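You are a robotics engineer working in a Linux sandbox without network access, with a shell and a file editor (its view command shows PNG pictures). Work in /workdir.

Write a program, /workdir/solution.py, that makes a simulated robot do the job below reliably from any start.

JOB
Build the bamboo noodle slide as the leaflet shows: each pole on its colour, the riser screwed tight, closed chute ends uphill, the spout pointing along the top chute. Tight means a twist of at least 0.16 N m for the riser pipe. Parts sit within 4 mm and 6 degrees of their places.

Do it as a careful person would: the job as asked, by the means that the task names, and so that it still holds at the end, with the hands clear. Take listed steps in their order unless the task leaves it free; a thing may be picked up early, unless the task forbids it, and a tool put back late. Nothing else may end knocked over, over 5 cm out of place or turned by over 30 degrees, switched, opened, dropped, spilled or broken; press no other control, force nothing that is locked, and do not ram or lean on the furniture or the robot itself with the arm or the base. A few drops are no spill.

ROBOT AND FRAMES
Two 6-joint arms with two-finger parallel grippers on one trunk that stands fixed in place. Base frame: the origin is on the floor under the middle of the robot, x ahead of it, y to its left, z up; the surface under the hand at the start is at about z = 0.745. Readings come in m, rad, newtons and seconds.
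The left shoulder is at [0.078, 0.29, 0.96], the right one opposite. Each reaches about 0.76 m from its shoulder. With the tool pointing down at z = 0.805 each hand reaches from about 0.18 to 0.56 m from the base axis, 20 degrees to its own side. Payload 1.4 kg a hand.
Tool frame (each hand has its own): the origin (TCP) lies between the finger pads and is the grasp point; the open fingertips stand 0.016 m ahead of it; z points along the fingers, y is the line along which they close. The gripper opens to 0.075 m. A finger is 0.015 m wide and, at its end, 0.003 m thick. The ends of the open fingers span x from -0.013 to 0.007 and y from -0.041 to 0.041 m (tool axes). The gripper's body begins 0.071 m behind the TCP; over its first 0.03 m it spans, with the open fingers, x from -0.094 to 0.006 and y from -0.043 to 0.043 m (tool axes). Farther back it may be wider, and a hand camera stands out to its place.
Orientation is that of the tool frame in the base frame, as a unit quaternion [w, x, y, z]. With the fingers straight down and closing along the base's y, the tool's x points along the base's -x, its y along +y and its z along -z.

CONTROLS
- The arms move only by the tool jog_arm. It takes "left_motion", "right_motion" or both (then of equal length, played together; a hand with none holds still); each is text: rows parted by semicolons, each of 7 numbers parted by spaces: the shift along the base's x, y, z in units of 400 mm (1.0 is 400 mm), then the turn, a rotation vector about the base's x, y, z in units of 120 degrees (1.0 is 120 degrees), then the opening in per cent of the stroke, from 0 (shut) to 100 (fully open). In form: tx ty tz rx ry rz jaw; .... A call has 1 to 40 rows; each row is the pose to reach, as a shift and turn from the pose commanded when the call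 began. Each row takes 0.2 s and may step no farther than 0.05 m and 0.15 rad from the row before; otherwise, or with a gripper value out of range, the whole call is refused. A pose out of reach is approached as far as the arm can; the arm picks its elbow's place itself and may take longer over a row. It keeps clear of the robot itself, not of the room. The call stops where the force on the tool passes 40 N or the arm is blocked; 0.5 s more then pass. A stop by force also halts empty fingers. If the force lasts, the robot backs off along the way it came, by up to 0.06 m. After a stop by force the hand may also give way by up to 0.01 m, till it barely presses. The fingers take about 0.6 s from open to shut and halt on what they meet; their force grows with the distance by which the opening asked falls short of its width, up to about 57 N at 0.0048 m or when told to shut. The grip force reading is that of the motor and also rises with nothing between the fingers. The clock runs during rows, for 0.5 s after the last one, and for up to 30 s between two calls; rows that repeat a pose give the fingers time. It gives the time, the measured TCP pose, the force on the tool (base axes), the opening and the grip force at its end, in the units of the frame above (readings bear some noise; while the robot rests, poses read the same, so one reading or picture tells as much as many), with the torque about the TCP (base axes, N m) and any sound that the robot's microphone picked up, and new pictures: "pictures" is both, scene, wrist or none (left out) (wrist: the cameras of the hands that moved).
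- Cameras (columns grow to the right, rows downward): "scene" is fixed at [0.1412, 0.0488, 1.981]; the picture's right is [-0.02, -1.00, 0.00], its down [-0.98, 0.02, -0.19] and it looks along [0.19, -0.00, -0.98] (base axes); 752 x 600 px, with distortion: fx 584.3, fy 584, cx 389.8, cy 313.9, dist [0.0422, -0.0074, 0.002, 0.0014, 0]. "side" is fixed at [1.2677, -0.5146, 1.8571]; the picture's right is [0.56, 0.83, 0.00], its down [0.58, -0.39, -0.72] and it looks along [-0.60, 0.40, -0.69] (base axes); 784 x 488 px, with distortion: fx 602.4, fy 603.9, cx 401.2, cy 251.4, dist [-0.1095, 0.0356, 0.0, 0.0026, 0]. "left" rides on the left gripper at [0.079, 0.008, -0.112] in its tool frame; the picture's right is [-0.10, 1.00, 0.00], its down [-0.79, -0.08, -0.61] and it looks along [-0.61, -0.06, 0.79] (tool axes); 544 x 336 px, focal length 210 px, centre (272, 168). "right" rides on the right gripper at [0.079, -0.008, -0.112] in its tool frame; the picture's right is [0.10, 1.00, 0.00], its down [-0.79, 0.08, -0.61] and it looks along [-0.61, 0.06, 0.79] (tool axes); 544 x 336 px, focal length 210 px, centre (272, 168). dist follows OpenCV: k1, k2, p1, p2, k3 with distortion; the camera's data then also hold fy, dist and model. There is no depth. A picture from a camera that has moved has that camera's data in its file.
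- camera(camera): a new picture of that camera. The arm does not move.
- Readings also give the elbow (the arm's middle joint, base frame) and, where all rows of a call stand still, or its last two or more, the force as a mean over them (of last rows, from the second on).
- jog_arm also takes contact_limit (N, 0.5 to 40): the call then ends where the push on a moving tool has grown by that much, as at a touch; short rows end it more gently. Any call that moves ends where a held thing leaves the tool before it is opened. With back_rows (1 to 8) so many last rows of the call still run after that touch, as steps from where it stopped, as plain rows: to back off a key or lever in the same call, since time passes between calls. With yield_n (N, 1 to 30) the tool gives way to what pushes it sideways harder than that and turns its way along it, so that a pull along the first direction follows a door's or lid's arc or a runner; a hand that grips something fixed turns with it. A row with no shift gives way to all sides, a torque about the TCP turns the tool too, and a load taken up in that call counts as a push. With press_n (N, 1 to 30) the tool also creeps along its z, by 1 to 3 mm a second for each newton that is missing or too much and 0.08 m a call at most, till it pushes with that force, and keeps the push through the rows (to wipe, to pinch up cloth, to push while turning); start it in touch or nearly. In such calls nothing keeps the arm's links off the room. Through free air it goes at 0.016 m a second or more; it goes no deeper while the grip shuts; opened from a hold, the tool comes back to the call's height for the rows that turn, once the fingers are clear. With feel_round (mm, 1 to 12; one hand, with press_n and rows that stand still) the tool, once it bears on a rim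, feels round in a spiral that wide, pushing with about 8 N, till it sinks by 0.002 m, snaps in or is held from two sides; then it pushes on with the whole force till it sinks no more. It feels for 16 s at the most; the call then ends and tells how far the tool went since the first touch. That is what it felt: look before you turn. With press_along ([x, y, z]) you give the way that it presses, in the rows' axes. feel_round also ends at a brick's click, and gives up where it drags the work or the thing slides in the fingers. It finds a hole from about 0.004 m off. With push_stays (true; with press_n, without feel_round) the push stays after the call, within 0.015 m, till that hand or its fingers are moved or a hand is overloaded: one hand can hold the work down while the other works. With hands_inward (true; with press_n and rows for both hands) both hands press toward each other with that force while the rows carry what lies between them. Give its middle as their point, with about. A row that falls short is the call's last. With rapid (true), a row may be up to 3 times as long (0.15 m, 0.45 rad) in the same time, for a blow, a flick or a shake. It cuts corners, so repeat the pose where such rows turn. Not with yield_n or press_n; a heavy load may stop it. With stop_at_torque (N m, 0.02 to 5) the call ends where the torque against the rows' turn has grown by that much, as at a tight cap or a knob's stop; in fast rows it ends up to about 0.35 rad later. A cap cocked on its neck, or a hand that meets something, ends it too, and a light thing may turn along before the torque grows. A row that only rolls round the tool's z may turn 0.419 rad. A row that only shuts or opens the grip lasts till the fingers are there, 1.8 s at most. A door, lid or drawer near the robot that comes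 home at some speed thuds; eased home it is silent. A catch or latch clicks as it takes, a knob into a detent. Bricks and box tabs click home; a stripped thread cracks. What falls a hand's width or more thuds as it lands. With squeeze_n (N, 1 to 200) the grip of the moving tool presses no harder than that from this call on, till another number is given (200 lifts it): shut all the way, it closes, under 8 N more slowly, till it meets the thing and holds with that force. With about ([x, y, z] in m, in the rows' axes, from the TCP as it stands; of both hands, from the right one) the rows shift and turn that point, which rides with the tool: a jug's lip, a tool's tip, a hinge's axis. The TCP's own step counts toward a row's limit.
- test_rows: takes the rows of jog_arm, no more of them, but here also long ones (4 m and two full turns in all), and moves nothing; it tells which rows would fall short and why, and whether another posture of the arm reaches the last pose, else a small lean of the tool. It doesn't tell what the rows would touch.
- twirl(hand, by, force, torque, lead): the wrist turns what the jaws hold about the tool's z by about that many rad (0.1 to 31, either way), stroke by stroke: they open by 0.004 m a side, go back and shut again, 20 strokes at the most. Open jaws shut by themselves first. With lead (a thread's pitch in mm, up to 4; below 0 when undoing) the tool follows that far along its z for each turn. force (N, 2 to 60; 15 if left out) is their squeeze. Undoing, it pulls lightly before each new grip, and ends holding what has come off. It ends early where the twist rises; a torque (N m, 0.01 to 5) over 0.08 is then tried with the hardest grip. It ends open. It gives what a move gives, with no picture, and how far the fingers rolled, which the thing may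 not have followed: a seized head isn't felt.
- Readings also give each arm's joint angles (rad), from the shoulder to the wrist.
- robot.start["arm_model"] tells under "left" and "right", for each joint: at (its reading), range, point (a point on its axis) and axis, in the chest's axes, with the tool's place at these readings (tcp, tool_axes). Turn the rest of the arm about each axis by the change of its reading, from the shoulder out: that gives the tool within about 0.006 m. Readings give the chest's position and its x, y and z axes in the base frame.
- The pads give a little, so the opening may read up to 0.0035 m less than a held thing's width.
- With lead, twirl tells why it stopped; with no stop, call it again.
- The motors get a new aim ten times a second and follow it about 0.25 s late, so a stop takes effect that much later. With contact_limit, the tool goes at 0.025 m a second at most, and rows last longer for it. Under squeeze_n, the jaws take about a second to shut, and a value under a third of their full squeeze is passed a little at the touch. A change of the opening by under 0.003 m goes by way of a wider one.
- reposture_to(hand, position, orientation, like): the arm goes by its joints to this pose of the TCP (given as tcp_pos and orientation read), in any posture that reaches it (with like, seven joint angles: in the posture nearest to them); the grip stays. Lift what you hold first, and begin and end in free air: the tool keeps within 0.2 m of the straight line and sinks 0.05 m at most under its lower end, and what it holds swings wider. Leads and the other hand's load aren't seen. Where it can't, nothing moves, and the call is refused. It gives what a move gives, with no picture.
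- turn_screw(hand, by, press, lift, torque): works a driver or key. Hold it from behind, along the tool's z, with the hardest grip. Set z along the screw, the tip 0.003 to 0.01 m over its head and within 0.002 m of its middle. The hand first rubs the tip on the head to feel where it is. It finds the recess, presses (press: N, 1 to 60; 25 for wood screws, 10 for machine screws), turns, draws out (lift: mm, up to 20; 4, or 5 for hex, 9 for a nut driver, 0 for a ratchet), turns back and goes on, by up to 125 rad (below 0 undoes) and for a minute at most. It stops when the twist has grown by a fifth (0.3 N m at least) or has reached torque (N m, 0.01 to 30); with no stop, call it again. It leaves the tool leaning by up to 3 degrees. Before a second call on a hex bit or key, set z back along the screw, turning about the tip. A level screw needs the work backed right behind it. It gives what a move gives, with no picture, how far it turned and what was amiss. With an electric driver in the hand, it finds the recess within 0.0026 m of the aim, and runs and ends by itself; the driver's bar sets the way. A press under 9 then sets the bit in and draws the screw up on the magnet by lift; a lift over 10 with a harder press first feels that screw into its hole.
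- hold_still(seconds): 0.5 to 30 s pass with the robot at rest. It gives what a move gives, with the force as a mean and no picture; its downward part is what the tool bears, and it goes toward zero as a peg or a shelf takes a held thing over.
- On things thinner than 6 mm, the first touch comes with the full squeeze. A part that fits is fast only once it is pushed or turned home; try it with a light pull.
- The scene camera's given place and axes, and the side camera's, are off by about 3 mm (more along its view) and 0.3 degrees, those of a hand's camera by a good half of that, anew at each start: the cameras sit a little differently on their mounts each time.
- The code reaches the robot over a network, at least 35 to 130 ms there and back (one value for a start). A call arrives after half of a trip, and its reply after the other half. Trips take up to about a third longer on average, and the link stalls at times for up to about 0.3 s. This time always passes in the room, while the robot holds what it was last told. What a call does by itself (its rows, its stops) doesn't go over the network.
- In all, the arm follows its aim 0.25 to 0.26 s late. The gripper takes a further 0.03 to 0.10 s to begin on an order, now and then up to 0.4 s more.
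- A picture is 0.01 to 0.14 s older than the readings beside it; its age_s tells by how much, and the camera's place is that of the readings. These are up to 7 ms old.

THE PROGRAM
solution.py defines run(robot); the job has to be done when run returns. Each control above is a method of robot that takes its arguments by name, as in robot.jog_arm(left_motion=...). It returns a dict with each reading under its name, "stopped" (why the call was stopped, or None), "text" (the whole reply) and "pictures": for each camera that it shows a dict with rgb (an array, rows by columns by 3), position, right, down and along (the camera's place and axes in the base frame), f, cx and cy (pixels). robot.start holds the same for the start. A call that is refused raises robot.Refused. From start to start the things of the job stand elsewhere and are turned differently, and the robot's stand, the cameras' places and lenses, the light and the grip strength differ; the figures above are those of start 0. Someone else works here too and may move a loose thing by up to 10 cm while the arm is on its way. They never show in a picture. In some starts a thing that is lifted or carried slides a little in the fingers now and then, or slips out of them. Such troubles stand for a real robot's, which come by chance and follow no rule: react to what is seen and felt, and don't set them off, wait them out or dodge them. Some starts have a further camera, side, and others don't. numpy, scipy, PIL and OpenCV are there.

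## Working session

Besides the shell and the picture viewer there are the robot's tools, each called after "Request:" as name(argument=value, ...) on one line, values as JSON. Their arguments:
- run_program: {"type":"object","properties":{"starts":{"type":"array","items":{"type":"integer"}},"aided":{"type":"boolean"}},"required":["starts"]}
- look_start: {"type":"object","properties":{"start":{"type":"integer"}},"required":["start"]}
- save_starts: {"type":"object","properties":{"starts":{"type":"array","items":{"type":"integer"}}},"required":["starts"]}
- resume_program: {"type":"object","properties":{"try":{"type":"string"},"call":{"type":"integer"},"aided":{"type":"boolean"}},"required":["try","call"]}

Start 0 reads:
clock: 0.0
left_tcp_pos: [0.2996, 0.1453, 0.9993]
left_orientation: [-0.001, 0.002, 1.0, -0.003]
left_wrist_force: [1.0, -0.8, 0.7]
left_moment: [0.0, -0.01, -0.01]
left_gripper_width: 0.075
left_grip_force: 0.1
left_joint angles: [0.497, 0.195, 0.0, 1.534, 1.41, 1.564, 0.494]
left_elbow: [0.1233, 0.266, 1.2189]
right_tcp_pos: [0.2615, -0.4598, 0.997]
right_orientation: [0.003, 0.003, 1.0, -0.007]
right_wrist_force: [0.6, 1.3, 0.3]
right_moment: [0.02, 0.02, -0.01]
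right_gripper_width: 0.075
right_grip_force: 0.1
right_joint angles: [-0.572, 0.07, 0.0, 1.684, 1.375, 1.58, -0.567]
right_elbow: [0.0918, -0.3209, 1.2229]
chest position: [-0.0, 0.0001, 0.9601]
chest axes: [[1.0, 0.0, 0.0], [0.0, 1.0, 0.0], [0.0, 0.0, 1.0]]
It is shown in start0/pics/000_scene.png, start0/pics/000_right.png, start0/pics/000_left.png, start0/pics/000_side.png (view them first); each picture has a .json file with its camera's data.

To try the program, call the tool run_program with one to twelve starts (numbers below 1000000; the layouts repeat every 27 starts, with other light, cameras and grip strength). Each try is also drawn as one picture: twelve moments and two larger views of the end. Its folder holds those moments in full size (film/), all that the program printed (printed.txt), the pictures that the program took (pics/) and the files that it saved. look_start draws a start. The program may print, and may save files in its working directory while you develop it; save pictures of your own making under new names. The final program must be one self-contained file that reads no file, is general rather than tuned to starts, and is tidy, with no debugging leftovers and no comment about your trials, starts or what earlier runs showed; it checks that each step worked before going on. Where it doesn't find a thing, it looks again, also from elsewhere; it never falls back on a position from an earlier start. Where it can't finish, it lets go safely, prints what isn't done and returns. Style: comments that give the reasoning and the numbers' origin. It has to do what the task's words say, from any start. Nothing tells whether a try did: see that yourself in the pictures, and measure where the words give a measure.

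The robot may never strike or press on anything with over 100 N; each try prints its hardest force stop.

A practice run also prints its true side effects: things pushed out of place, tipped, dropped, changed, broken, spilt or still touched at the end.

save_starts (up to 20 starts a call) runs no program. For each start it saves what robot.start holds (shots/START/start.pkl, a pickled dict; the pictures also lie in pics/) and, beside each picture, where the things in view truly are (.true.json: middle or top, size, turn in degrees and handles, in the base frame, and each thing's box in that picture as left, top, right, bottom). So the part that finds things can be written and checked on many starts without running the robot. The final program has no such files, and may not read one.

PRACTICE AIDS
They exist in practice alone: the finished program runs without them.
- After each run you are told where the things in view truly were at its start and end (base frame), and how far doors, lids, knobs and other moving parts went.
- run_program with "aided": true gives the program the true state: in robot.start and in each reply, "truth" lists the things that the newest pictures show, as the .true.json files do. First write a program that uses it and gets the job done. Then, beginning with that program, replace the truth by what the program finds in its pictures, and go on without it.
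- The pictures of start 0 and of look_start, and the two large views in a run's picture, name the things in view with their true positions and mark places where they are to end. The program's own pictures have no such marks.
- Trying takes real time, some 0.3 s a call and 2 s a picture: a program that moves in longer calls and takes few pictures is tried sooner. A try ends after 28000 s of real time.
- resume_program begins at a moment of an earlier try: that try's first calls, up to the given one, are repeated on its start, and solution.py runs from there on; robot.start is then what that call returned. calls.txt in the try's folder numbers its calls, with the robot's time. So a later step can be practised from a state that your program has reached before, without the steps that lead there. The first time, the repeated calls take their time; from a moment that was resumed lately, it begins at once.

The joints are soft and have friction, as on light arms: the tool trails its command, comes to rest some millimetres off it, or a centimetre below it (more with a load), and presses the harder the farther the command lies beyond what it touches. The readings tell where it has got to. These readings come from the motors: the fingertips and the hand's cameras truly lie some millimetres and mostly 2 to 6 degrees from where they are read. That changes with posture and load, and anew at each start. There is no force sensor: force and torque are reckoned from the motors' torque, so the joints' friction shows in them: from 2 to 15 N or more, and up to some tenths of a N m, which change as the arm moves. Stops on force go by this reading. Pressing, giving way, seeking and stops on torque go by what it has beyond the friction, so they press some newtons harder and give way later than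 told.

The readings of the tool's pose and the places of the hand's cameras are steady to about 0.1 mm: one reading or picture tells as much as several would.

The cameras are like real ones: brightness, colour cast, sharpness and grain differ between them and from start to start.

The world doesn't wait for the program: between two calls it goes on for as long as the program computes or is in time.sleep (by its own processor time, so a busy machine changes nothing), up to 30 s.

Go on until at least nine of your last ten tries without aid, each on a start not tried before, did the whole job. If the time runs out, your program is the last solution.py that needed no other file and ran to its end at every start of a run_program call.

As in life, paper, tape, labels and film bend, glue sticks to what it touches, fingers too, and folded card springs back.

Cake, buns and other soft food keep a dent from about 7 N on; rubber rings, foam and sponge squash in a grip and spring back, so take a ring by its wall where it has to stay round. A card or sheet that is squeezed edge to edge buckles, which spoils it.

```bash
cd /workdir; ls -laR . | head -50; for f in start0/pics/*.json; do echo $f; cat $f; echo; done; nproc; python3 -V
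```

```text
.:
total 16
drwxr-xr-x  4 agent agent 4096 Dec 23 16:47 .
drwxr-xr-x 22 root  root  4096 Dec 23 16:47 ..
drwxr-xr-x  2 agent agent 4096 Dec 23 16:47 pics
drwxr-xr-x  3 agent agent 4096 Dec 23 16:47 start0

./pics:
total 8
drwxr-xr-x 2 agent agent 4096 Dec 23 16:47 .
drwxr-xr-x 4 agent agent 4096 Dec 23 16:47 ..

./start0:
total 12
drwxr-xr-x 3 agent agent 4096 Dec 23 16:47 .
drwxr-xr-x 4 agent agent 4096 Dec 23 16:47 ..
drwxr-xr-x 2 agent agent 4096 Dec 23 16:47 pics

./start0/pics:
total 1764
drwxr-xr-x 2 agent agent   4096 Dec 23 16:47 .
drwxr-xr-x 3 agent agent   4096 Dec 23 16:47 ..
-rw-r--r-- 1 agent agent    200 Jan  1  1970 000_left.json
-rw-r--r-- 1 agent agent 314750 Jan  1  1970 000_left.png
-rw-r--r-- 1 agent agent    200 Jan  1  1970 000_right.json
-rw-r--r-- 1 agent agent 293976 Jan  1  1970 000_right.png
-rw-r--r-- 1 agent agent    275 Jan  1  1970 000_scene.json
-rw-r--r-- 1 agent agent 576801 Jan  1  1970 000_scene.png
-rw-r--r-- 1 agent agent    272 Jan  1  1970 000_side.json
-rw-r--r-- 1 agent agent 590187 Jan  1  1970 000_side.png
start0/pics/000_left.json
{"position": [0.2212, 0.1542, 1.1108], "right": [0.1003, 0.9949, -0.0063], "down": [0.7883, -0.0755, 0.6106], "along": [0.6071, -0.0662, -0.7919], "f": 209.9, "cx": 272.0, "cy": 168.0, "age_s": 0.045}
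start0/pics/000_right.json
{"position": [0.1821, -0.4665, 1.1092], "right": [-0.0939, 0.9955, -0.0148], "down": [0.7843, 0.0831, 0.6148], "along": [0.6132, 0.0461, -0.7886], "f": 209.9, "cx": 272.0, "cy": 168.0, "age_s": 0.049}
start0/pics/000_scene.json
{"position": [0.1412, 0.0488, 1.981], "right": [-0.0172, -0.9999, 0.0], "down": [-0.9813, 0.0169, -0.1918], "along": [0.1918, -0.0033, -0.9814], "f": 584.3, "cx": 389.8, "cy": 313.9, "fy": 584.0, "dist": [0.0422, -0.0074, 0.002, 0.0014, 0], "model": "radial", "age_s": 0.035}
start0/pics/000_side.json
{"position": [1.2677, -0.5146, 1.8571], "right": [0.5605, 0.8282, 0.0], "down": [0.5754, -0.3894, -0.7192], "along": [-0.5956, 0.4031, -0.6948], "f": 602.4, "cx": 401.2, "cy": 251.4, "fy": 603.9, "dist": [-0.1095, 0.0356, 0.0, 0.0026, 0], "model": "radial", "age_s": 0.04}
2
Python 3.13.15
```

View /workdir/start0/pics/000_scene.png

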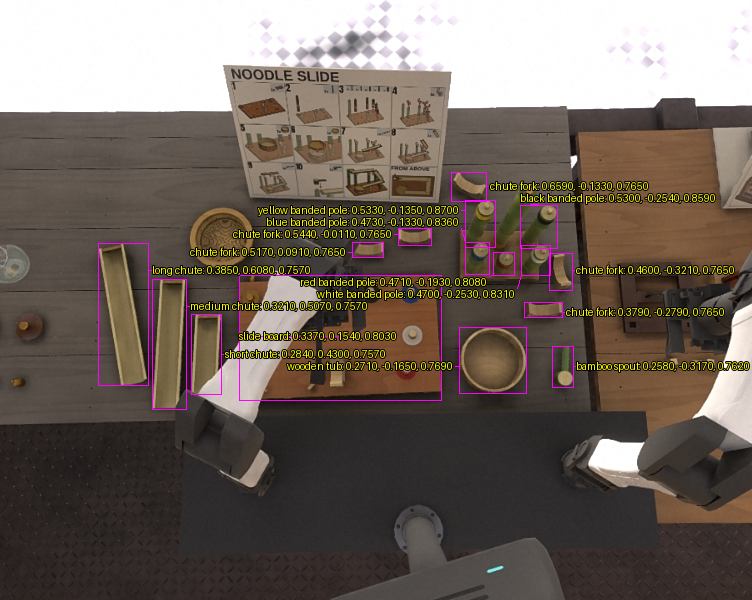

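View /workdir/start0/pics/000_side.png

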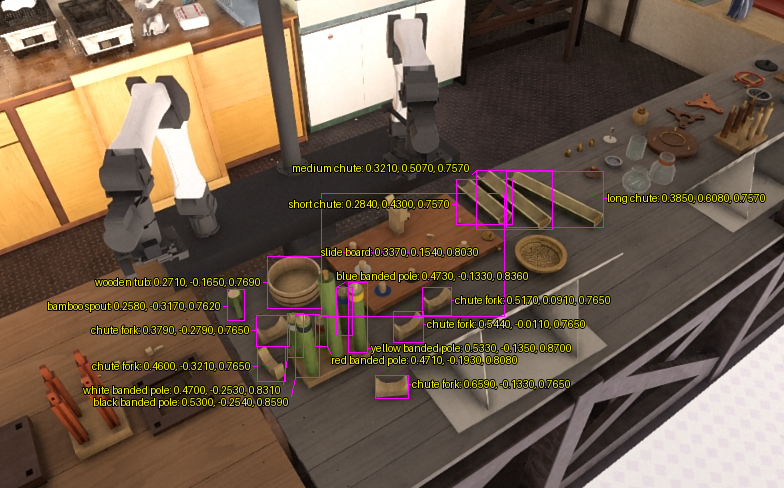

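View /workdir/start0/pics/000_left.png

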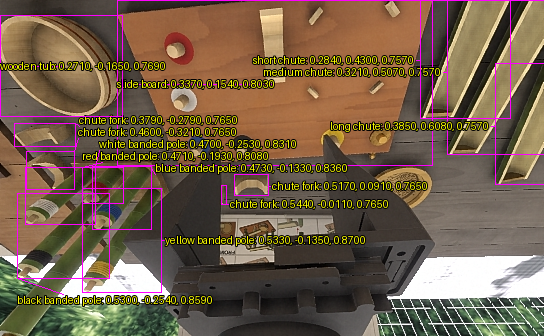

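View /workdir/start0/pics/000_right.png

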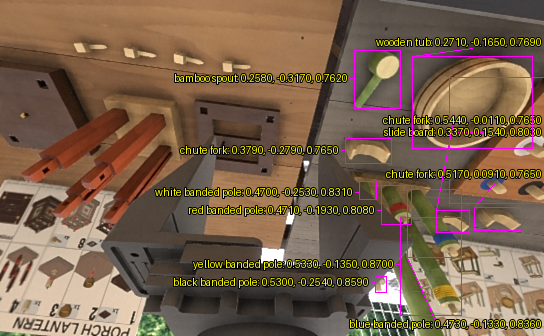

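Request:
save_starts(starts=[0,1,2,3,4,5,6,7,8,9,10,11,12,13,14,15,16,17,18,19])

```text
shots/0: start.pkl, pics/000_scene.true.json, pics/000_right.true.json, pics/000_left.true.json, pics/000_side.true.json
shots/1: start.pkl, pics/000_scene.true.json, pics/000_right.true.json, pics/000_left.true.json, pics/000_side.true.json
shots/2: start.pkl, pics/000_scene.true.json, pics/000_right.true.json, pics/000_left.true.json, pics/000_side.true.json
shots/3: start.pkl, pics/000_scene.true.json, pics/000_right.true.json, pics/000_left.true.json, pics/000_side.true.json
shots/4: start.pkl, pics/000_scene.true.json, pics/000_right.true.json, pics/000_left.true.json, pics/000_side.true.json
shots/5: start.pkl, pics/000_scene.true.json, pics/000_right.true.json, pics/000_left.true.json, pics/000_side.true.json
shots/6: start.pkl, pics/000_scene.true.json, pics/000_right.true.json, pics/000_left.true.json, pics/000_side.true.json
shots/7: start.pkl, pics/000_scene.true.json, pics/000_right.true.json, pics/000_left.true.json, pics/000_side.true.json
shots/8: start.pkl, pics/000_scene.true.json, pics/000_right.true.json, pics/000_left.true.json, pics/000_side.true.json
shots/9: start.pkl, pics/000_scene.true.json, pics/000_right.true.json, pics/000_left.true.json, pics/000_side.true.json
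shots/10: start.pkl, pics/000_scene.true.json, pics/000_right.true.json, pics/000_left.true.json, pics/000_side.true.json
shots/11: start.pkl, pics/000_scene.true.json, pics/000_right.true.json, pics/000_left.true.json, pics/000_side.true.json
shots/12: start.pkl, pics/000_scene.true.json, pics/000_right.true.json, pics/000_left.true.json, pics/000_side.true.json
shots/13: start.pkl, pics/000_scene.true.json, pics/000_right.true.json, pics/000_left.true.json, pics/000_side.true.json
shots/14: start.pkl, pics/000_scene.true.json, pics/000_right.true.json, pics/000_left.true.json, pics/000_side.true.json
shots/15: start.pkl, pics/000_scene.true.json, pics/000_right.true.json, pics/000_left.true.json, pics/000_side.true.json
shots/16: start.pkl, pics/000_scene.true.json, pics/000_right.true.json, pics/000_left.true.json, pics/000_side.true.json
shots/17: start.pkl, pics/000_scene.true.json, pics/000_right.true.json, pics/000_left.true.json, pics/000_side.true.json
shots/18: start.pkl, pics/000_scene.true.json, pics/000_right.true.json, pics/000_left.true.json, pics/000_side.true.json
shots/19: start.pkl, pics/000_scene.true.json, pics/000_right.true.json, pics/000_left.true.json, pics/000_side.true.json
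```

```bash
cd /workdir; ls shots/0 shots/0/pics; cat shots/0/pics/000_scene.true.json; echo; python3 -c "
import pickle,pprint
s=pickle.load(open('shots/0/start.pkl','rb'))
for k,v in s.items():
    if k=='pictures':
        for c,p in v.items(): print(c,{a:(b if a!='rgb' else b.shape) for a,b in p.items()})
    else: print(k,v)
"; pip list 2>/dev/null
```

```text
shots/0:
pics
start.pkl

shots/0/pics:
000_left.json
000_left.png
000_left.true.json
000_right.json
000_right.png
000_right.true.json
000_scene.json
000_scene.png
000_scene.true.json
000_side.json
000_side.png
000_side.true.json
{"time_s": 0.0, "things": [{"name": "slide board", "centre": [0.337, 0.154, 0.803], "size": [0.42, 0.266, 0.116], "yaw": -89.0, "tilt": 0, "foot_top_z": [0.745, 0.861], "box": [239, 275, 441, 400]}, {"name": "medium chute", "centre": [0.321, 0.507, 0.757], "size": [0.27, 0.052, 0.024], "yaw": -180.0, "tilt": 0, "foot_top_z": [0.745, 0.769], "box": [152, 279, 186, 409]}, {"name": "short chute", "centre": [0.284, 0.43, 0.757], "size": [0.19, 0.052, 0.024], "yaw": 180.0, "tilt": 0, "foot_top_z": [0.745, 0.769], "box": [191, 314, 221, 394]}, {"name": "long chute", "centre": [0.385, 0.608, 0.757], "size": [0.3, 0.052, 0.024], "yaw": -167.0, "tilt": 0, "foot_top_z": [0.745, 0.769], "box": [98, 243, 148, 385]}, {"name": "red banded pole", "centre": [0.471, -0.193, 0.808], "size": [0.03, 0.03, 0.086], "yaw": -92.0, "tilt": 0, "foot_top_z": [0.765, 0.851], "box": [493, 252, 514, 275]}, {"name": "chute fork", "centre": [0.517, 0.091, 0.765], "size": [0.022, 0.068, 0.04], "yaw": -1.0, "tilt": 0, "foot_top_z": [0.745, 0.785], "box": [352, 242, 383, 257]}, {"name": "blue banded pole", "centre": [0.473, -0.133, 0.836], "size": [0.03, 0.03, 0.143], "yaw": -92.0, "tilt": 0, "foot_top_z": [0.765, 0.908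], "box": [465, 242, 489, 274]}, {"name": "chute fork", "centre": [0.544, -0.011, 0.765], "size": [0.022, 0.068, 0.04], "yaw": -179.0, "tilt": 0, "foot_top_z": [0.745, 0.785], "box": [398, 228, 431, 245]}, {"name": "white banded pole", "centre": [0.47, -0.253, 0.831], "size": [0.03, 0.03, 0.132], "yaw": -92.0, "tilt": 0, "foot_top_z": [0.765, 0.897], "box": [521, 245, 550, 275]}, {"name": "chute fork", "centre": [0.46, -0.321, 0.765], "size": [0.022, 0.068, 0.04], "yaw": 99.0, "tilt": 0, "foot_top_z": [0.745, 0.785], "box": [549, 253, 572, 290]}, {"name": "yellow banded pole", "centre": [0.533, -0.135, 0.87], "size": [0.03, 0.03, 0.209], "yaw": -92.0, "tilt": 0, "foot_top_z": [0.765, 0.974], "box": [465, 200, 495, 247]}, {"name": "chute fork", "centre": [0.659, -0.133, 0.765], "size": [0.022, 0.068, 0.04], "yaw": 151.0, "tilt": 0, "foot_top_z": [0.745, 0.785], "box": [451, 172, 486, 201]}, {"name": "black banded pole", "centre": [0.53, -0.254, 0.859], "size": [0.03, 0.03, 0.189], "yaw": -92.0, "tilt": 0, "foot_top_z": [0.765, 0.954], "box": [520, 205, 557, 248]}, {"name": "chute fork", "centre": [0.379, -0.279, 0.765], "size": [0.022, 0.068, 0.04], "yaw": 1.0, "tilt": 0, "foot_top_z": [0.745, 0.785], "box": [524, 302, 562, 317]}, {"name": "bamboo spout", "centre": [0.258, -0.317, 0.762], "size": [0.085, 0.032, 0.034], "yaw": -11.0, "tilt": 0, "foot_top_z": [0.745, 0.779], "box": [552, 346, 573, 387]}, {"name": "wooden tub", "centre": [0.271, -0.165, 0.769], "size": [0.132, 0.132, 0.048], "yaw": -93.0, "tilt": 0, "foot_top_z": [0.745, 0.793], "box": [459, 327, 526, 393]}]}
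stopped None
text clock: 0.0
left_tcp_pos: [0.2996, 0.1453, 0.9993]
left_orientation: [-0.001, 0.002, 1.0, -0.003]
left_wrist_force: [1.0, -0.8, 0.7]
left_moment: [0.0, -0.01, -0.01]
left_gripper_width: 0.075
left_grip_force: 0.1
left_joint angles: [0.497, 0.195, 0.0, 1.534, 1.41, 1.564, 0.494]
left_elbow: [0.1233, 0.266, 1.2189]
right_tcp_pos: [0.2615, -0.4598, 0.997]
right_orientation: [0.003, 0.003, 1.0, -0.007]
right_wrist_force: [0.6, 1.3, 0.3]
right_moment: [0.02, 0.02, -0.01]
right_gripper_width: 0.075
right_grip_force: 0.1
right_joint angles: [-0.572, 0.07, 0.0, 1.684, 1.375, 1.58, -0.567]
right_elbow: [0.0918, -0.3209, 1.2229]
chest position: [-0.0, 0.0001, 0.9601]
chest axes: [[1.0, 0.0, 0.0], [0.0, 1.0, 0.0], [0.0, 0.0, 1.0]]
clock 0.0
left_tcp_pos [0.2996, 0.1453, 0.9993]
left_orientation [-0.001, 0.002, 1.0, -0.003]
left_wrist_force [1.0, -0.8, 0.7]
left_moment [0.0, -0.01, -0.01]
left_gripper_width 0.075
left_grip_force 0.1
left_joint angles [0.497, 0.195, 0.0, 1.534, 1.41, 1.564, 0.494]
left_elbow [0.1233, 0.266, 1.2189]
right_tcp_pos [0.2615, -0.4598, 0.997]
right_orientation [0.003, 0.003, 1.0, -0.007]
right_wrist_force [0.6, 1.3, 0.3]
right_moment [0.02, 0.02, -0.01]
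right_gripper_width 0.075
right_grip_force 0.1
right_joint angles [-0.572, 0.07, 0.0, 1.684, 1.375, 1.58, -0.567]
right_elbow [0.0918, -0.3209, 1.2229]
chest position [-0.0, 0.0001, 0.9601]
chest axes [[1.0, 0.0, 0.0], [0.0, 1.0, 0.0], [0.0, 0.0, 1.0]]
scene {'position': array([0.1412, 0.0488, 1.981 ]), 'right': array([-0.0172, -0.9999,  0.    ]), 'down': array([-0.9813,  0.0169, -0.1918]), 'along': array([ 0.1918, -0.0033, -0.9814]), 'f': 584.3, 'cx': 389.8, 'cy': 313.9, 'fy': 584.0, 'dist': array([ 0.0422, -0.0074,  0.002 ,  0.0014,  0.    ]), 'model': 'radial', 'age_s': 0.035, 'rgb': (600, 752, 3)}
right {'position': array([ 0.1821, -0.4665,  1.1092]), 'right': array([-0.0939,  0.9955, -0.0148]), 'down': array([0.7843, 0.0831, 0.6148]), 'along': array([ 0.6132,  0.0461, -0.7886]), 'f': 209.9, 'cx': 272.0, 'cy': 168.0, 'age_s': 0.049, 'rgb': (336, 544, 3)}
left {'position': array([0.2212, 0.1542, 1.1108]), 'right': array([ 0.1003,  0.9949, -0.0063]), 'down': array([ 0.7883, -0.0755,  0.6106]), 'along': array([ 0.6071, -0.0662, -0.7919]), 'f': 209.9, 'cx': 272.0, 'cy': 168.0, 'age_s': 0.045, 'rgb': (336, 544, 3)}
side {'position': array([ 1.2677, -0.5146,  1.8571]), 'right': array([0.5605, 0.8282, 0.    ]), 'down': array([ 0.5754, -0.3894, -0.7192]), 'along': array([-0.5956,  0.4031, -0.6948]), 'f': 602.4, 'cx': 401.2, 'cy': 251.4, 'fy': 603.9, 'dist': array([-0.1095,  0.0356,  0.    ,  0.0026,  0.    ]), 'model': 'radial', 'age_s': 0.04, 'rgb': (488, 784, 3)}
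arm_model {'left': {'at': [0.4969, 0.19565, 0.0, 1.5338, 1.4111, 1.56451, 0.49306], 'range': [[-2.58309, 3.01942], [-1.53589, 2.05949], [0.0, 0.0], [0.03491, 3.05433], [-1.53589, 1.53589], [0.03491, 3.10669], [-2.05949, 2.05949]], 'point': [[0.06, 0.3, -0.0409], [0.0776, 0.2904, 0.0], [0.0776, 0.2904, 0.0], [0.1227, 0.266, 0.259], [0.3437, 0.1461, 0.2795], [0.3785, 0.1273, 0.2056], [0.3437, 0.1459, 0.1702]], 'axis': [[0.0, 0.0, -1.0], [0.4767, 0.879, 0.0], [0.0, 0.0, 0.0], [0.4767, 0.879, 0.0], [0.4767, 0.879, 0.0], [0.879, -0.4767, 0.0011], [0.002, 0.006, 1.0]], 'slides': [False, False, False, False, False, False, False], 'tcp': [0.2994, 0.1453, 0.0393], 'tool_axes': [[-1.0, 0.0038, 0.002], [0.0038, 1.0, -0.0061], [-0.002, -0.006, -1.0]]}, 'right': {'at': [-0.57212, 0.06999, 0.0, 1.68477, 1.37462, 1.57987, -0.56741], 'range': [[-2.58309, 3.01942], [-1.53589, 2.05949], [0.0, 0.0], [0.03491, 3.05433], [-1.53589, 1.53589], [0.03491, 3.10669], [-2.05949, 2.05949]], 'point': [[0.06, -0.3, -0.0409], [0.0768, -0.3108, 0.0], [0.0768, -0.3108, 0.0], [0.0924, -0.3208, 0.2634], [0.3041, -0.4572, 0.2775], [0.3381, -0.4791, 0.204], [0.305, -0.4582, 0.1682]], 'axis': [[0.0, 0.0, 1.0], [0.5414, 0.8408, 0.0], [0.0, 0.0, 0.0], [0.5414, 0.8408, 0.0], [0.5414, 0.8408, 0.0], [-0.8407, 0.5414, -0.0122], [0.0053, -0.0143, -0.9999]], 'slides': [False, False, False, False, False, False, False], 'tcp': [0.2617, -0.4598, 0.037], 'tool_axes': [[-1.0, 0.0047, -0.0054], [0.0048, 0.9999, -0.0142], [0.0053, -0.0143, -0.9999]]}}
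```

Request:
save_starts(starts=[20,21,22,23,24,25,26])

```text
shots/20: start.pkl, pics/000_scene.true.json, pics/000_right.true.json, pics/000_left.true.json, pics/000_side.true.json
shots/21: start.pkl, pics/000_scene.true.json, pics/000_right.true.json, pics/000_left.true.json, pics/000_side.true.json
shots/22: start.pkl, pics/000_scene.true.json, pics/000_right.true.json, pics/000_left.true.json, pics/000_side.true.json
shots/23: start.pkl, pics/000_scene.true.json, pics/000_right.true.json, pics/000_left.true.json, pics/000_side.true.json
shots/24: start.pkl, pics/000_scene.true.json, pics/000_right.true.json, pics/000_left.true.json, pics/000_side.true.json
shots/25: start.pkl, pics/000_scene.true.json, pics/000_right.true.json, pics/000_left.true.json, pics/000_side.true.json
shots/26: start.pkl, pics/000_scene.true.json, pics/000_right.true.json, pics/000_left.true.json, pics/000_side.true.json
```

```bash
cd /workdir; mkdir -p v; python3 -c "
from PIL import Image
im=Image.open('shots/0/pics/000_scene.png')
im.crop((215,55,465,210)).resize((1500,930),Image.LANCZOS).save('v/leaf.png')
im.crop((80,160,600,420)).resize((1560,780),Image.LANCZOS).save('v/scene.png')
"; python3 -c "import numpy,scipy,cv2,PIL;print(numpy.__version__,scipy.__version__,cv2.__version__,PIL.__version__)"; python3 -c "import matplotlib" ; python3 -c "import torch"; python3 -c "import mujoco"; free -g; which gcc g++ cc
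```

```text
2.3.5 1.16.1 4.12.0 12.3.0
               total        used        free      shared  buff/cache   available
Mem:               3           0           3           0           0           3
Swap:              0           0           0Traceback (most recent call last):
  File "<string>", line 1, in <module>
    import matplotlib
ModuleNotFoundError: No module named 'matplotlib'
Traceback (most recent call last):
  File "<string>", line 1, in <module>
    import torch
ModuleNotFoundError: No module named 'torch'
which: no gcc in (/usr/local/sbin:/usr/local/bin:/usr/sbin:/usr/bin:/sbin:/bin)
which: no g++ in (/usr/local/sbin:/usr/local/bin:/usr/sbin:/usr/bin:/sbin:/bin)
which: no cc in (/usr/local/sbin:/usr/local/bin:/usr/sbin:/usr/bin:/sbin:/bin)
```

View /workdir/v/leaf.png

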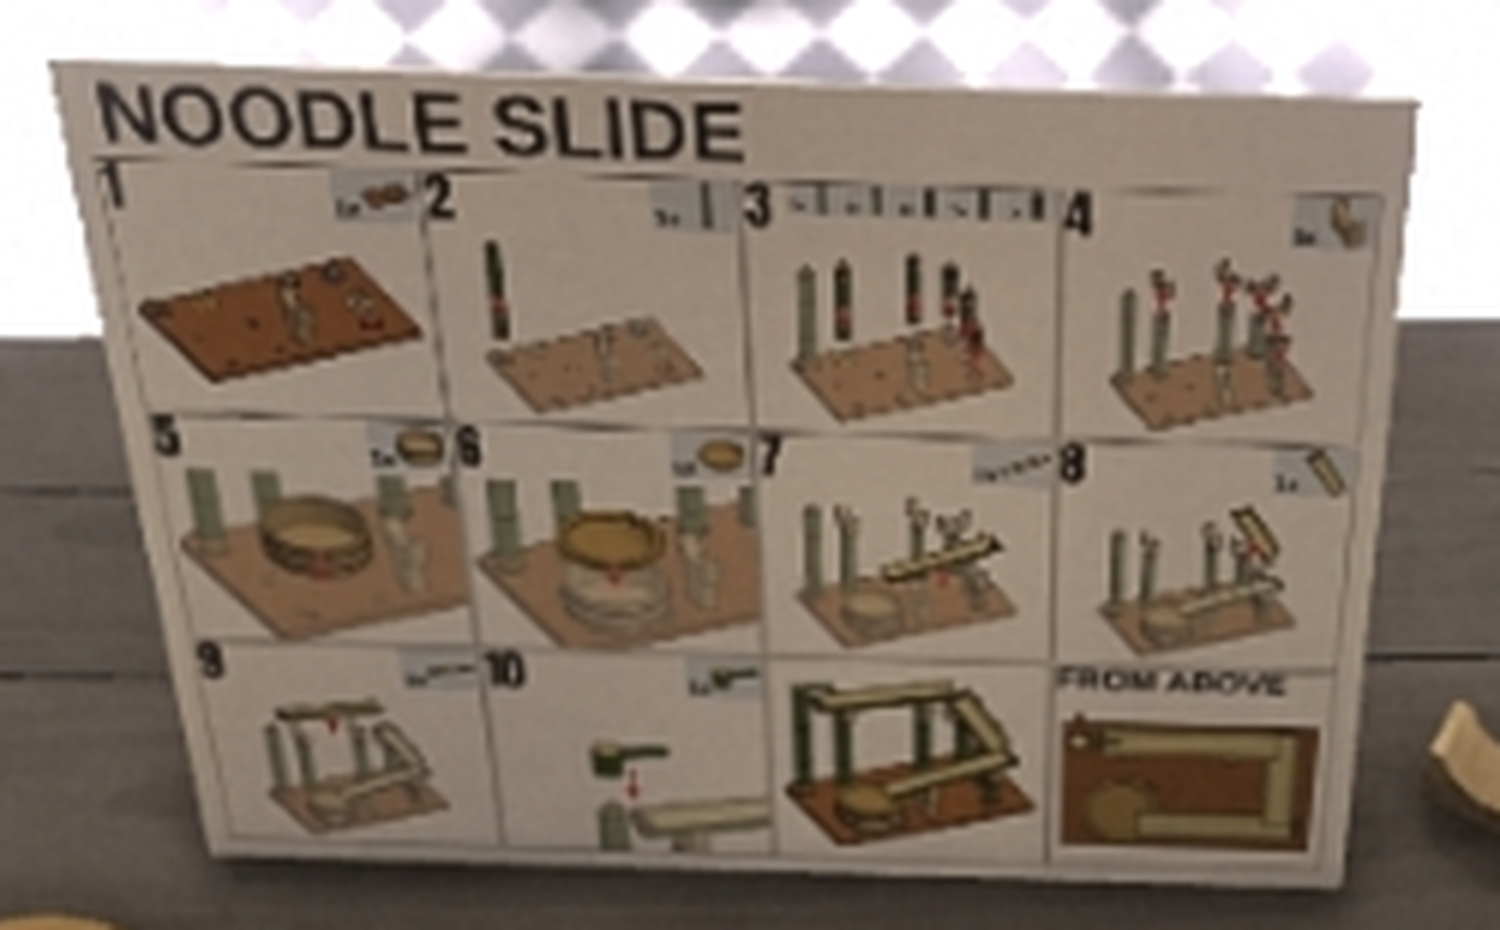

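View /workdir/v/scene.png

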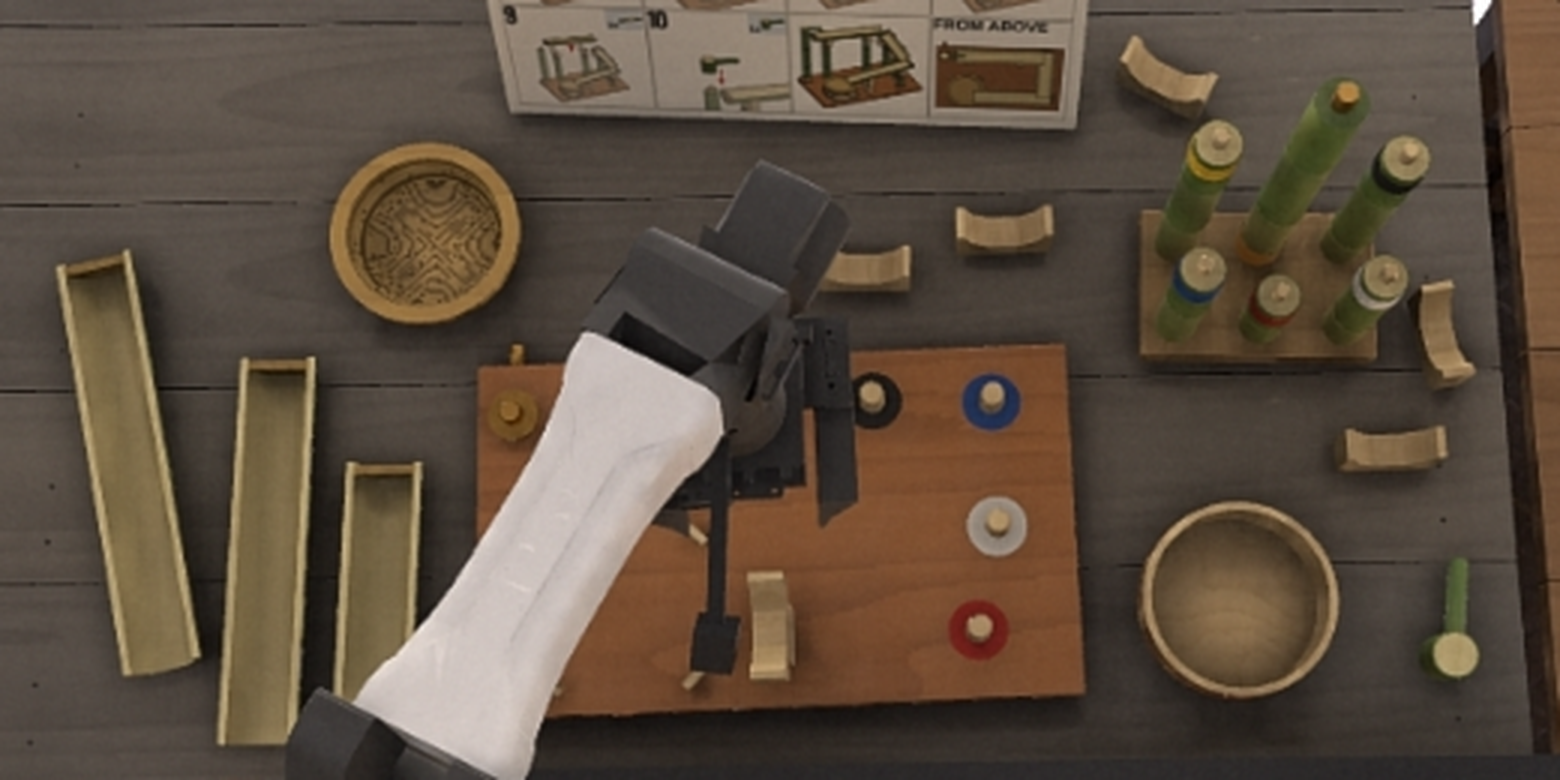

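```bash
cd /workdir; python3 -c "
from PIL import Image,ImageDraw
for k in range(3):
    W=Image.new('RGB',(752*2,400*5))
    for i in range(9):
        s=k*9+i
        im=Image.open(f'shots/{s}/pics/000_scene.png').crop((0,60,752,460))
        ImageDraw.Draw(im).text((5,5),str(s),fill='red')
        W.paste(im,((i%2)*752,(i//2)*400))
    W.save(f'v/all{k}.png')
"
python3 -c "
import json,glob
for s in range(27):
    T={}
    for f in glob.glob(f'shots/{s}/pics/*.true.json'):
        for t in json.load(open(f))['things']:
            T[(t['name'],tuple(t['centre']))]=t
    print('---',s)
    print('; '.join(f\"{t['name'].replace(' banded pole','').replace('chute fork','fork')} {t['centre'][0]:.3f},{t['centre'][1]:.3f},{t['foot_top_z'][0]:.3f} {t['yaw']:.0f}\" for k,t in sorted(T.items())))
" | head -24
```

```text
--- 0
bamboo spout 0.258,-0.317,0.745 -11; black 0.530,-0.254,0.765 -92; blue 0.473,-0.133,0.765 -92; fork 0.379,-0.279,0.745 1; fork 0.460,-0.321,0.745 99; fork 0.517,0.091,0.745 -1; fork 0.544,-0.011,0.745 -179; fork 0.659,-0.133,0.745 151; long chute 0.385,0.608,0.745 -167; medium chute 0.321,0.507,0.745 -180; red 0.471,-0.193,0.765 -92; short chute 0.284,0.430,0.745 180; slide board 0.337,0.154,0.745 -89; white 0.470,-0.253,0.765 -92; wooden tub 0.271,-0.165,0.745 -93; yellow 0.533,-0.135,0.765 -92
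--- 1
bamboo spout 0.208,-0.339,0.745 11; black 0.485,-0.300,0.765 -96; blue 0.439,-0.174,0.765 -96; fork 0.342,-0.273,0.745 -108; fork 0.343,-0.353,0.745 -15; fork 0.449,-0.376,0.745 -103; fork 0.473,0.028,0.745 144; fork 0.599,-0.255,0.745 3; long chute 0.387,0.551,0.745 -170; medium chute 0.317,0.458,0.745 -180; red 0.432,-0.234,0.765 -96; short chute 0.250,0.366,0.745 175; slide board 0.283,0.088,0.745 -91; white 0.426,-0.293,0.765 -96; wooden tub 0.204,-0.216,0.745 -91; yellow 0.499,-0.181,0.765 -96
--- 2
bamboo spout 0.223,-0.407,0.745 65; black 0.492,-0.333,0.765 -98; blue 0.449,-0.206,0.765 -98; fork 0.314,-0.403,0.745 -101; fork 0.337,-0.272,0.745 100; fork 0.341,-0.208,0.745 92; fork 0.473,-0.395,0.745 90; fork 0.510,-0.062,0.745 -167; long chute 0.404,0.506,0.745 170; medium chute 0.291,0.410,0.745 -179; red 0.441,-0.265,0.765 -98; short chute 0.268,0.327,0.745 -179; slide board 0.298,0.053,0.745 -88; white 0.433,-0.325,0.765 -98; wooden tub 0.210,-0.274,0.745 -96; yellow 0.509,-0.214,0.765 -98
--- 3
bamboo spout 0.281,-0.385,0.745 -14; black 0.535,-0.290,0.765 -90; blue 0.475,-0.170,0.765 -90; fork 0.420,-0.182,0.745 4; fork 0.554,-0.085,0.745 -144; fork 0.609,-0.362,0.745 -166; fork 0.665,-0.217,0.745 80; fork 0.670,-0.153,0.745 -67; long chute 0.372,0.551,0.745 169; medium chute 0.360,0.455,0.745 -180; red 0.475,-0.230,0.765 -90; short chute 0.305,0.370,0.745 -180; slide board 0.349,0.117,0.745 -89; white 0.475,-0.290,0.765 -90; wooden tub 0.299,-0.263,0.745 -84; yellow 0.535,-0.170,0.765 -90
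--- 4
bamboo spout 0.256,-0.440,0.745 169; black 0.567,-0.387,0.765 -91; blue 0.509,-0.266,0.765 -91; fork 0.397,-0.258,0.745 -127; fork 0.400,-0.419,0.745 136; fork 0.427,-0.342,0.745 -66; fork 0.528,-0.067,0.745 -155; fork 0.606,-0.459,0.745 68; long chute 0.456,0.478,0.745 -160; medium chute 0.360,0.355,0.745 -180; red 0.508,-0.326,0.765 -91; short chute 0.290,0.280,0.745 180; slide board 0.336,0.008,0.745 -86; white 0.507,-0.386,0.765 -91; wooden tub 0.257,-0.305,0.745 -86; yellow 0.569,-0.267,0.765 -91
--- 5
bamboo spout 0.208,-0.431,0.745 18; black 0.485,-0.340,0.765 -90; blue 0.425,-0.220,0.765 -90; fork 0.320,-0.397,0.745 -3; fork 0.351,-0.253,0.745 -10; fork 0.396,-0.415,0.745 5; fork 0.484,0.042,0.745 145; fork 0.566,-0.418,0.745 41; long chute 0.309,0.531,0.745 -167; medium chute 0.312,0.427,0.745 -180; red 0.425,-0.280,0.765 -90; short chute 0.310,0.328,0.745 -169; slide board 0.288,0.040,0.745 -89; white 0.425,-0.340,0.765 -90; wooden tub 0.207,-0.283,0.745 -91; yellow 0.485,-0.220,0.765 -90
--- 6
bamboo spout 0.217,-0.451,0.745 -8; black 0.483,-0.435,0.765 -99; blue 0.443,-0.306,0.765 -99; fork 0.316,-0.435,0.745 -67; fork 0.336,-0.311,0.745 -18; fork 0.387,-0.243,0.745 -93; fork 0.495,-0.158,0.745 -46; fork 0.684,-0.306,0.745 -167; long chute 0.406,0.447,0.745 -176; medium chute 0.314,0.344,0.745 -179; red 0.434,-0.366,0.765 -99; short chute 0.267,0.263,0.745 -180; slide board 0.304,0.004,0.745 -93; white 0.424,-0.425,0.765 -99; wooden tub 0.219,-0.315,0.745 -91; yellow 0.503,-0.316,0.765 -99
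--- 7
bamboo spout 0.242,-0.424,0.745 5; black 0.540,-0.422,0.765 -95; blue 0.490,-0.297,0.765 -95; fork 0.303,-0.481,0.745 69; fork 0.358,-0.421,0.745 -83; fork 0.555,-0.185,0.745 98; fork 0.640,-0.336,0.745 179; fork 0.692,-0.357,0.745 -28; long chute 0.440,0.467,0.745 170; medium chute 0.341,0.359,0.745 177; red 0.485,-0.357,0.765 -95; short chute 0.342,0.264,0.745 179; slide board 0.344,-0.001,0.745 -95; white 0.480,-0.417,0.765 -95; wooden tub 0.280,-0.312,0.745 -86; yellow 0.549,-0.302,0.765 -95
--- 8
bamboo spout 0.430,-0.391,0.745 -60; black 0.566,-0.388,0.765 -89; blue 0.505,-0.269,0.765 -89; fork 0.356,-0.485,0.745 -80; fork 0.388,-0.277,0.745 -88; fork 0.525,-0.475,0.745 41; fork 0.547,-0.066,0.745 -36; fork 0.679,-0.279,0.745 103; long chute 0.335,0.484,0.745 -169; medium chute 0.363,0.359,0.745 -179; red 0.506,-0.329,0.765 -89; short chute 0.293,0.268,0.745 -172; slide board 0.338,-0.012,0.745 -90; white 0.506,-0.389,0.765 -89; wooden tub 0.258,-0.319,0.745 -93; yellow 0.565,-0.268,0.765 -89
--- 9
bamboo spout 0.221,-0.336,0.745 75; black 0.485,-0.290,0.765 -90; blue 0.425,-0.170,0.765 -90; fork 0.327,-0.322,0.745 -60; fork 0.331,-0.211,0.745 -167; fork 0.468,-0.028,0.745 11; fork 0.589,-0.354,0.745 -5; fork 0.625,-0.247,0.745 121; long chute 0.401,0.540,0.745 178; medium chute 0.310,0.455,0.745 -180; red 0.425,-0.230,0.765 -90; short chute 0.314,0.371,0.745 172; slide board 0.287,0.087,0.745 -93; white 0.425,-0.290,0.765 -90; wooden tub 0.208,-0.210,0.745 -90; yellow 0.485,-0.170,0.765 -90
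--- 10
bamboo spout 0.268,-0.317,0.745 15; black 0.485,-0.240,0.765 -90; blue 0.425,-0.120,0.765 -90; fork 0.330,-0.140,0.745 57; fork 0.379,-0.320,0.745 -108; fork 0.512,0.076,0.745 70; fork 0.543,-0.303,0.745 -168; fork 0.567,-0.198,0.745 93; long chute 0.382,0.626,0.745 165; medium chute 0.325,0.516,0.745 180; red 0.425,-0.180,0.765 -90; short chute 0.296,0.438,0.745 176; slide board 0.284,0.140,0.745 -91; white 0.425,-0.240,0.765 -90; wooden tub 0.208,-0.160,0.745 -90; yellow 0.485,-0.120,0.765 -90
--- 11
bamboo spout 0.271,-0.353,0.745 -95; black 0.548,-0.276,0.765 -89; blue 0.485,-0.157,0.765 -89; fork 0.390,-0.220,0.745 157; fork 0.405,-0.368,0.745 -132; fork 0.542,0.123,0.745 -1; fork 0.555,-0.041,0.745 127; fork 0.634,-0.301,0.745 100; long chute 0.331,0.580,0.745 -175; medium chute 0.366,0.466,0.745 -172; red 0.487,-0.217,0.765 -89; short chute 0.305,0.370,0.745 -180; slide board 0.347,0.103,0.745 -94; white 0.488,-0.277,0.765 -89; wooden tub 0.262,-0.209,0.745 -84; yellow 0.545,-0.156,0.765 -89Exception ignored on flushing sys.stdout:
BrokenPipeError: [Errno 32] Broken pipe
```

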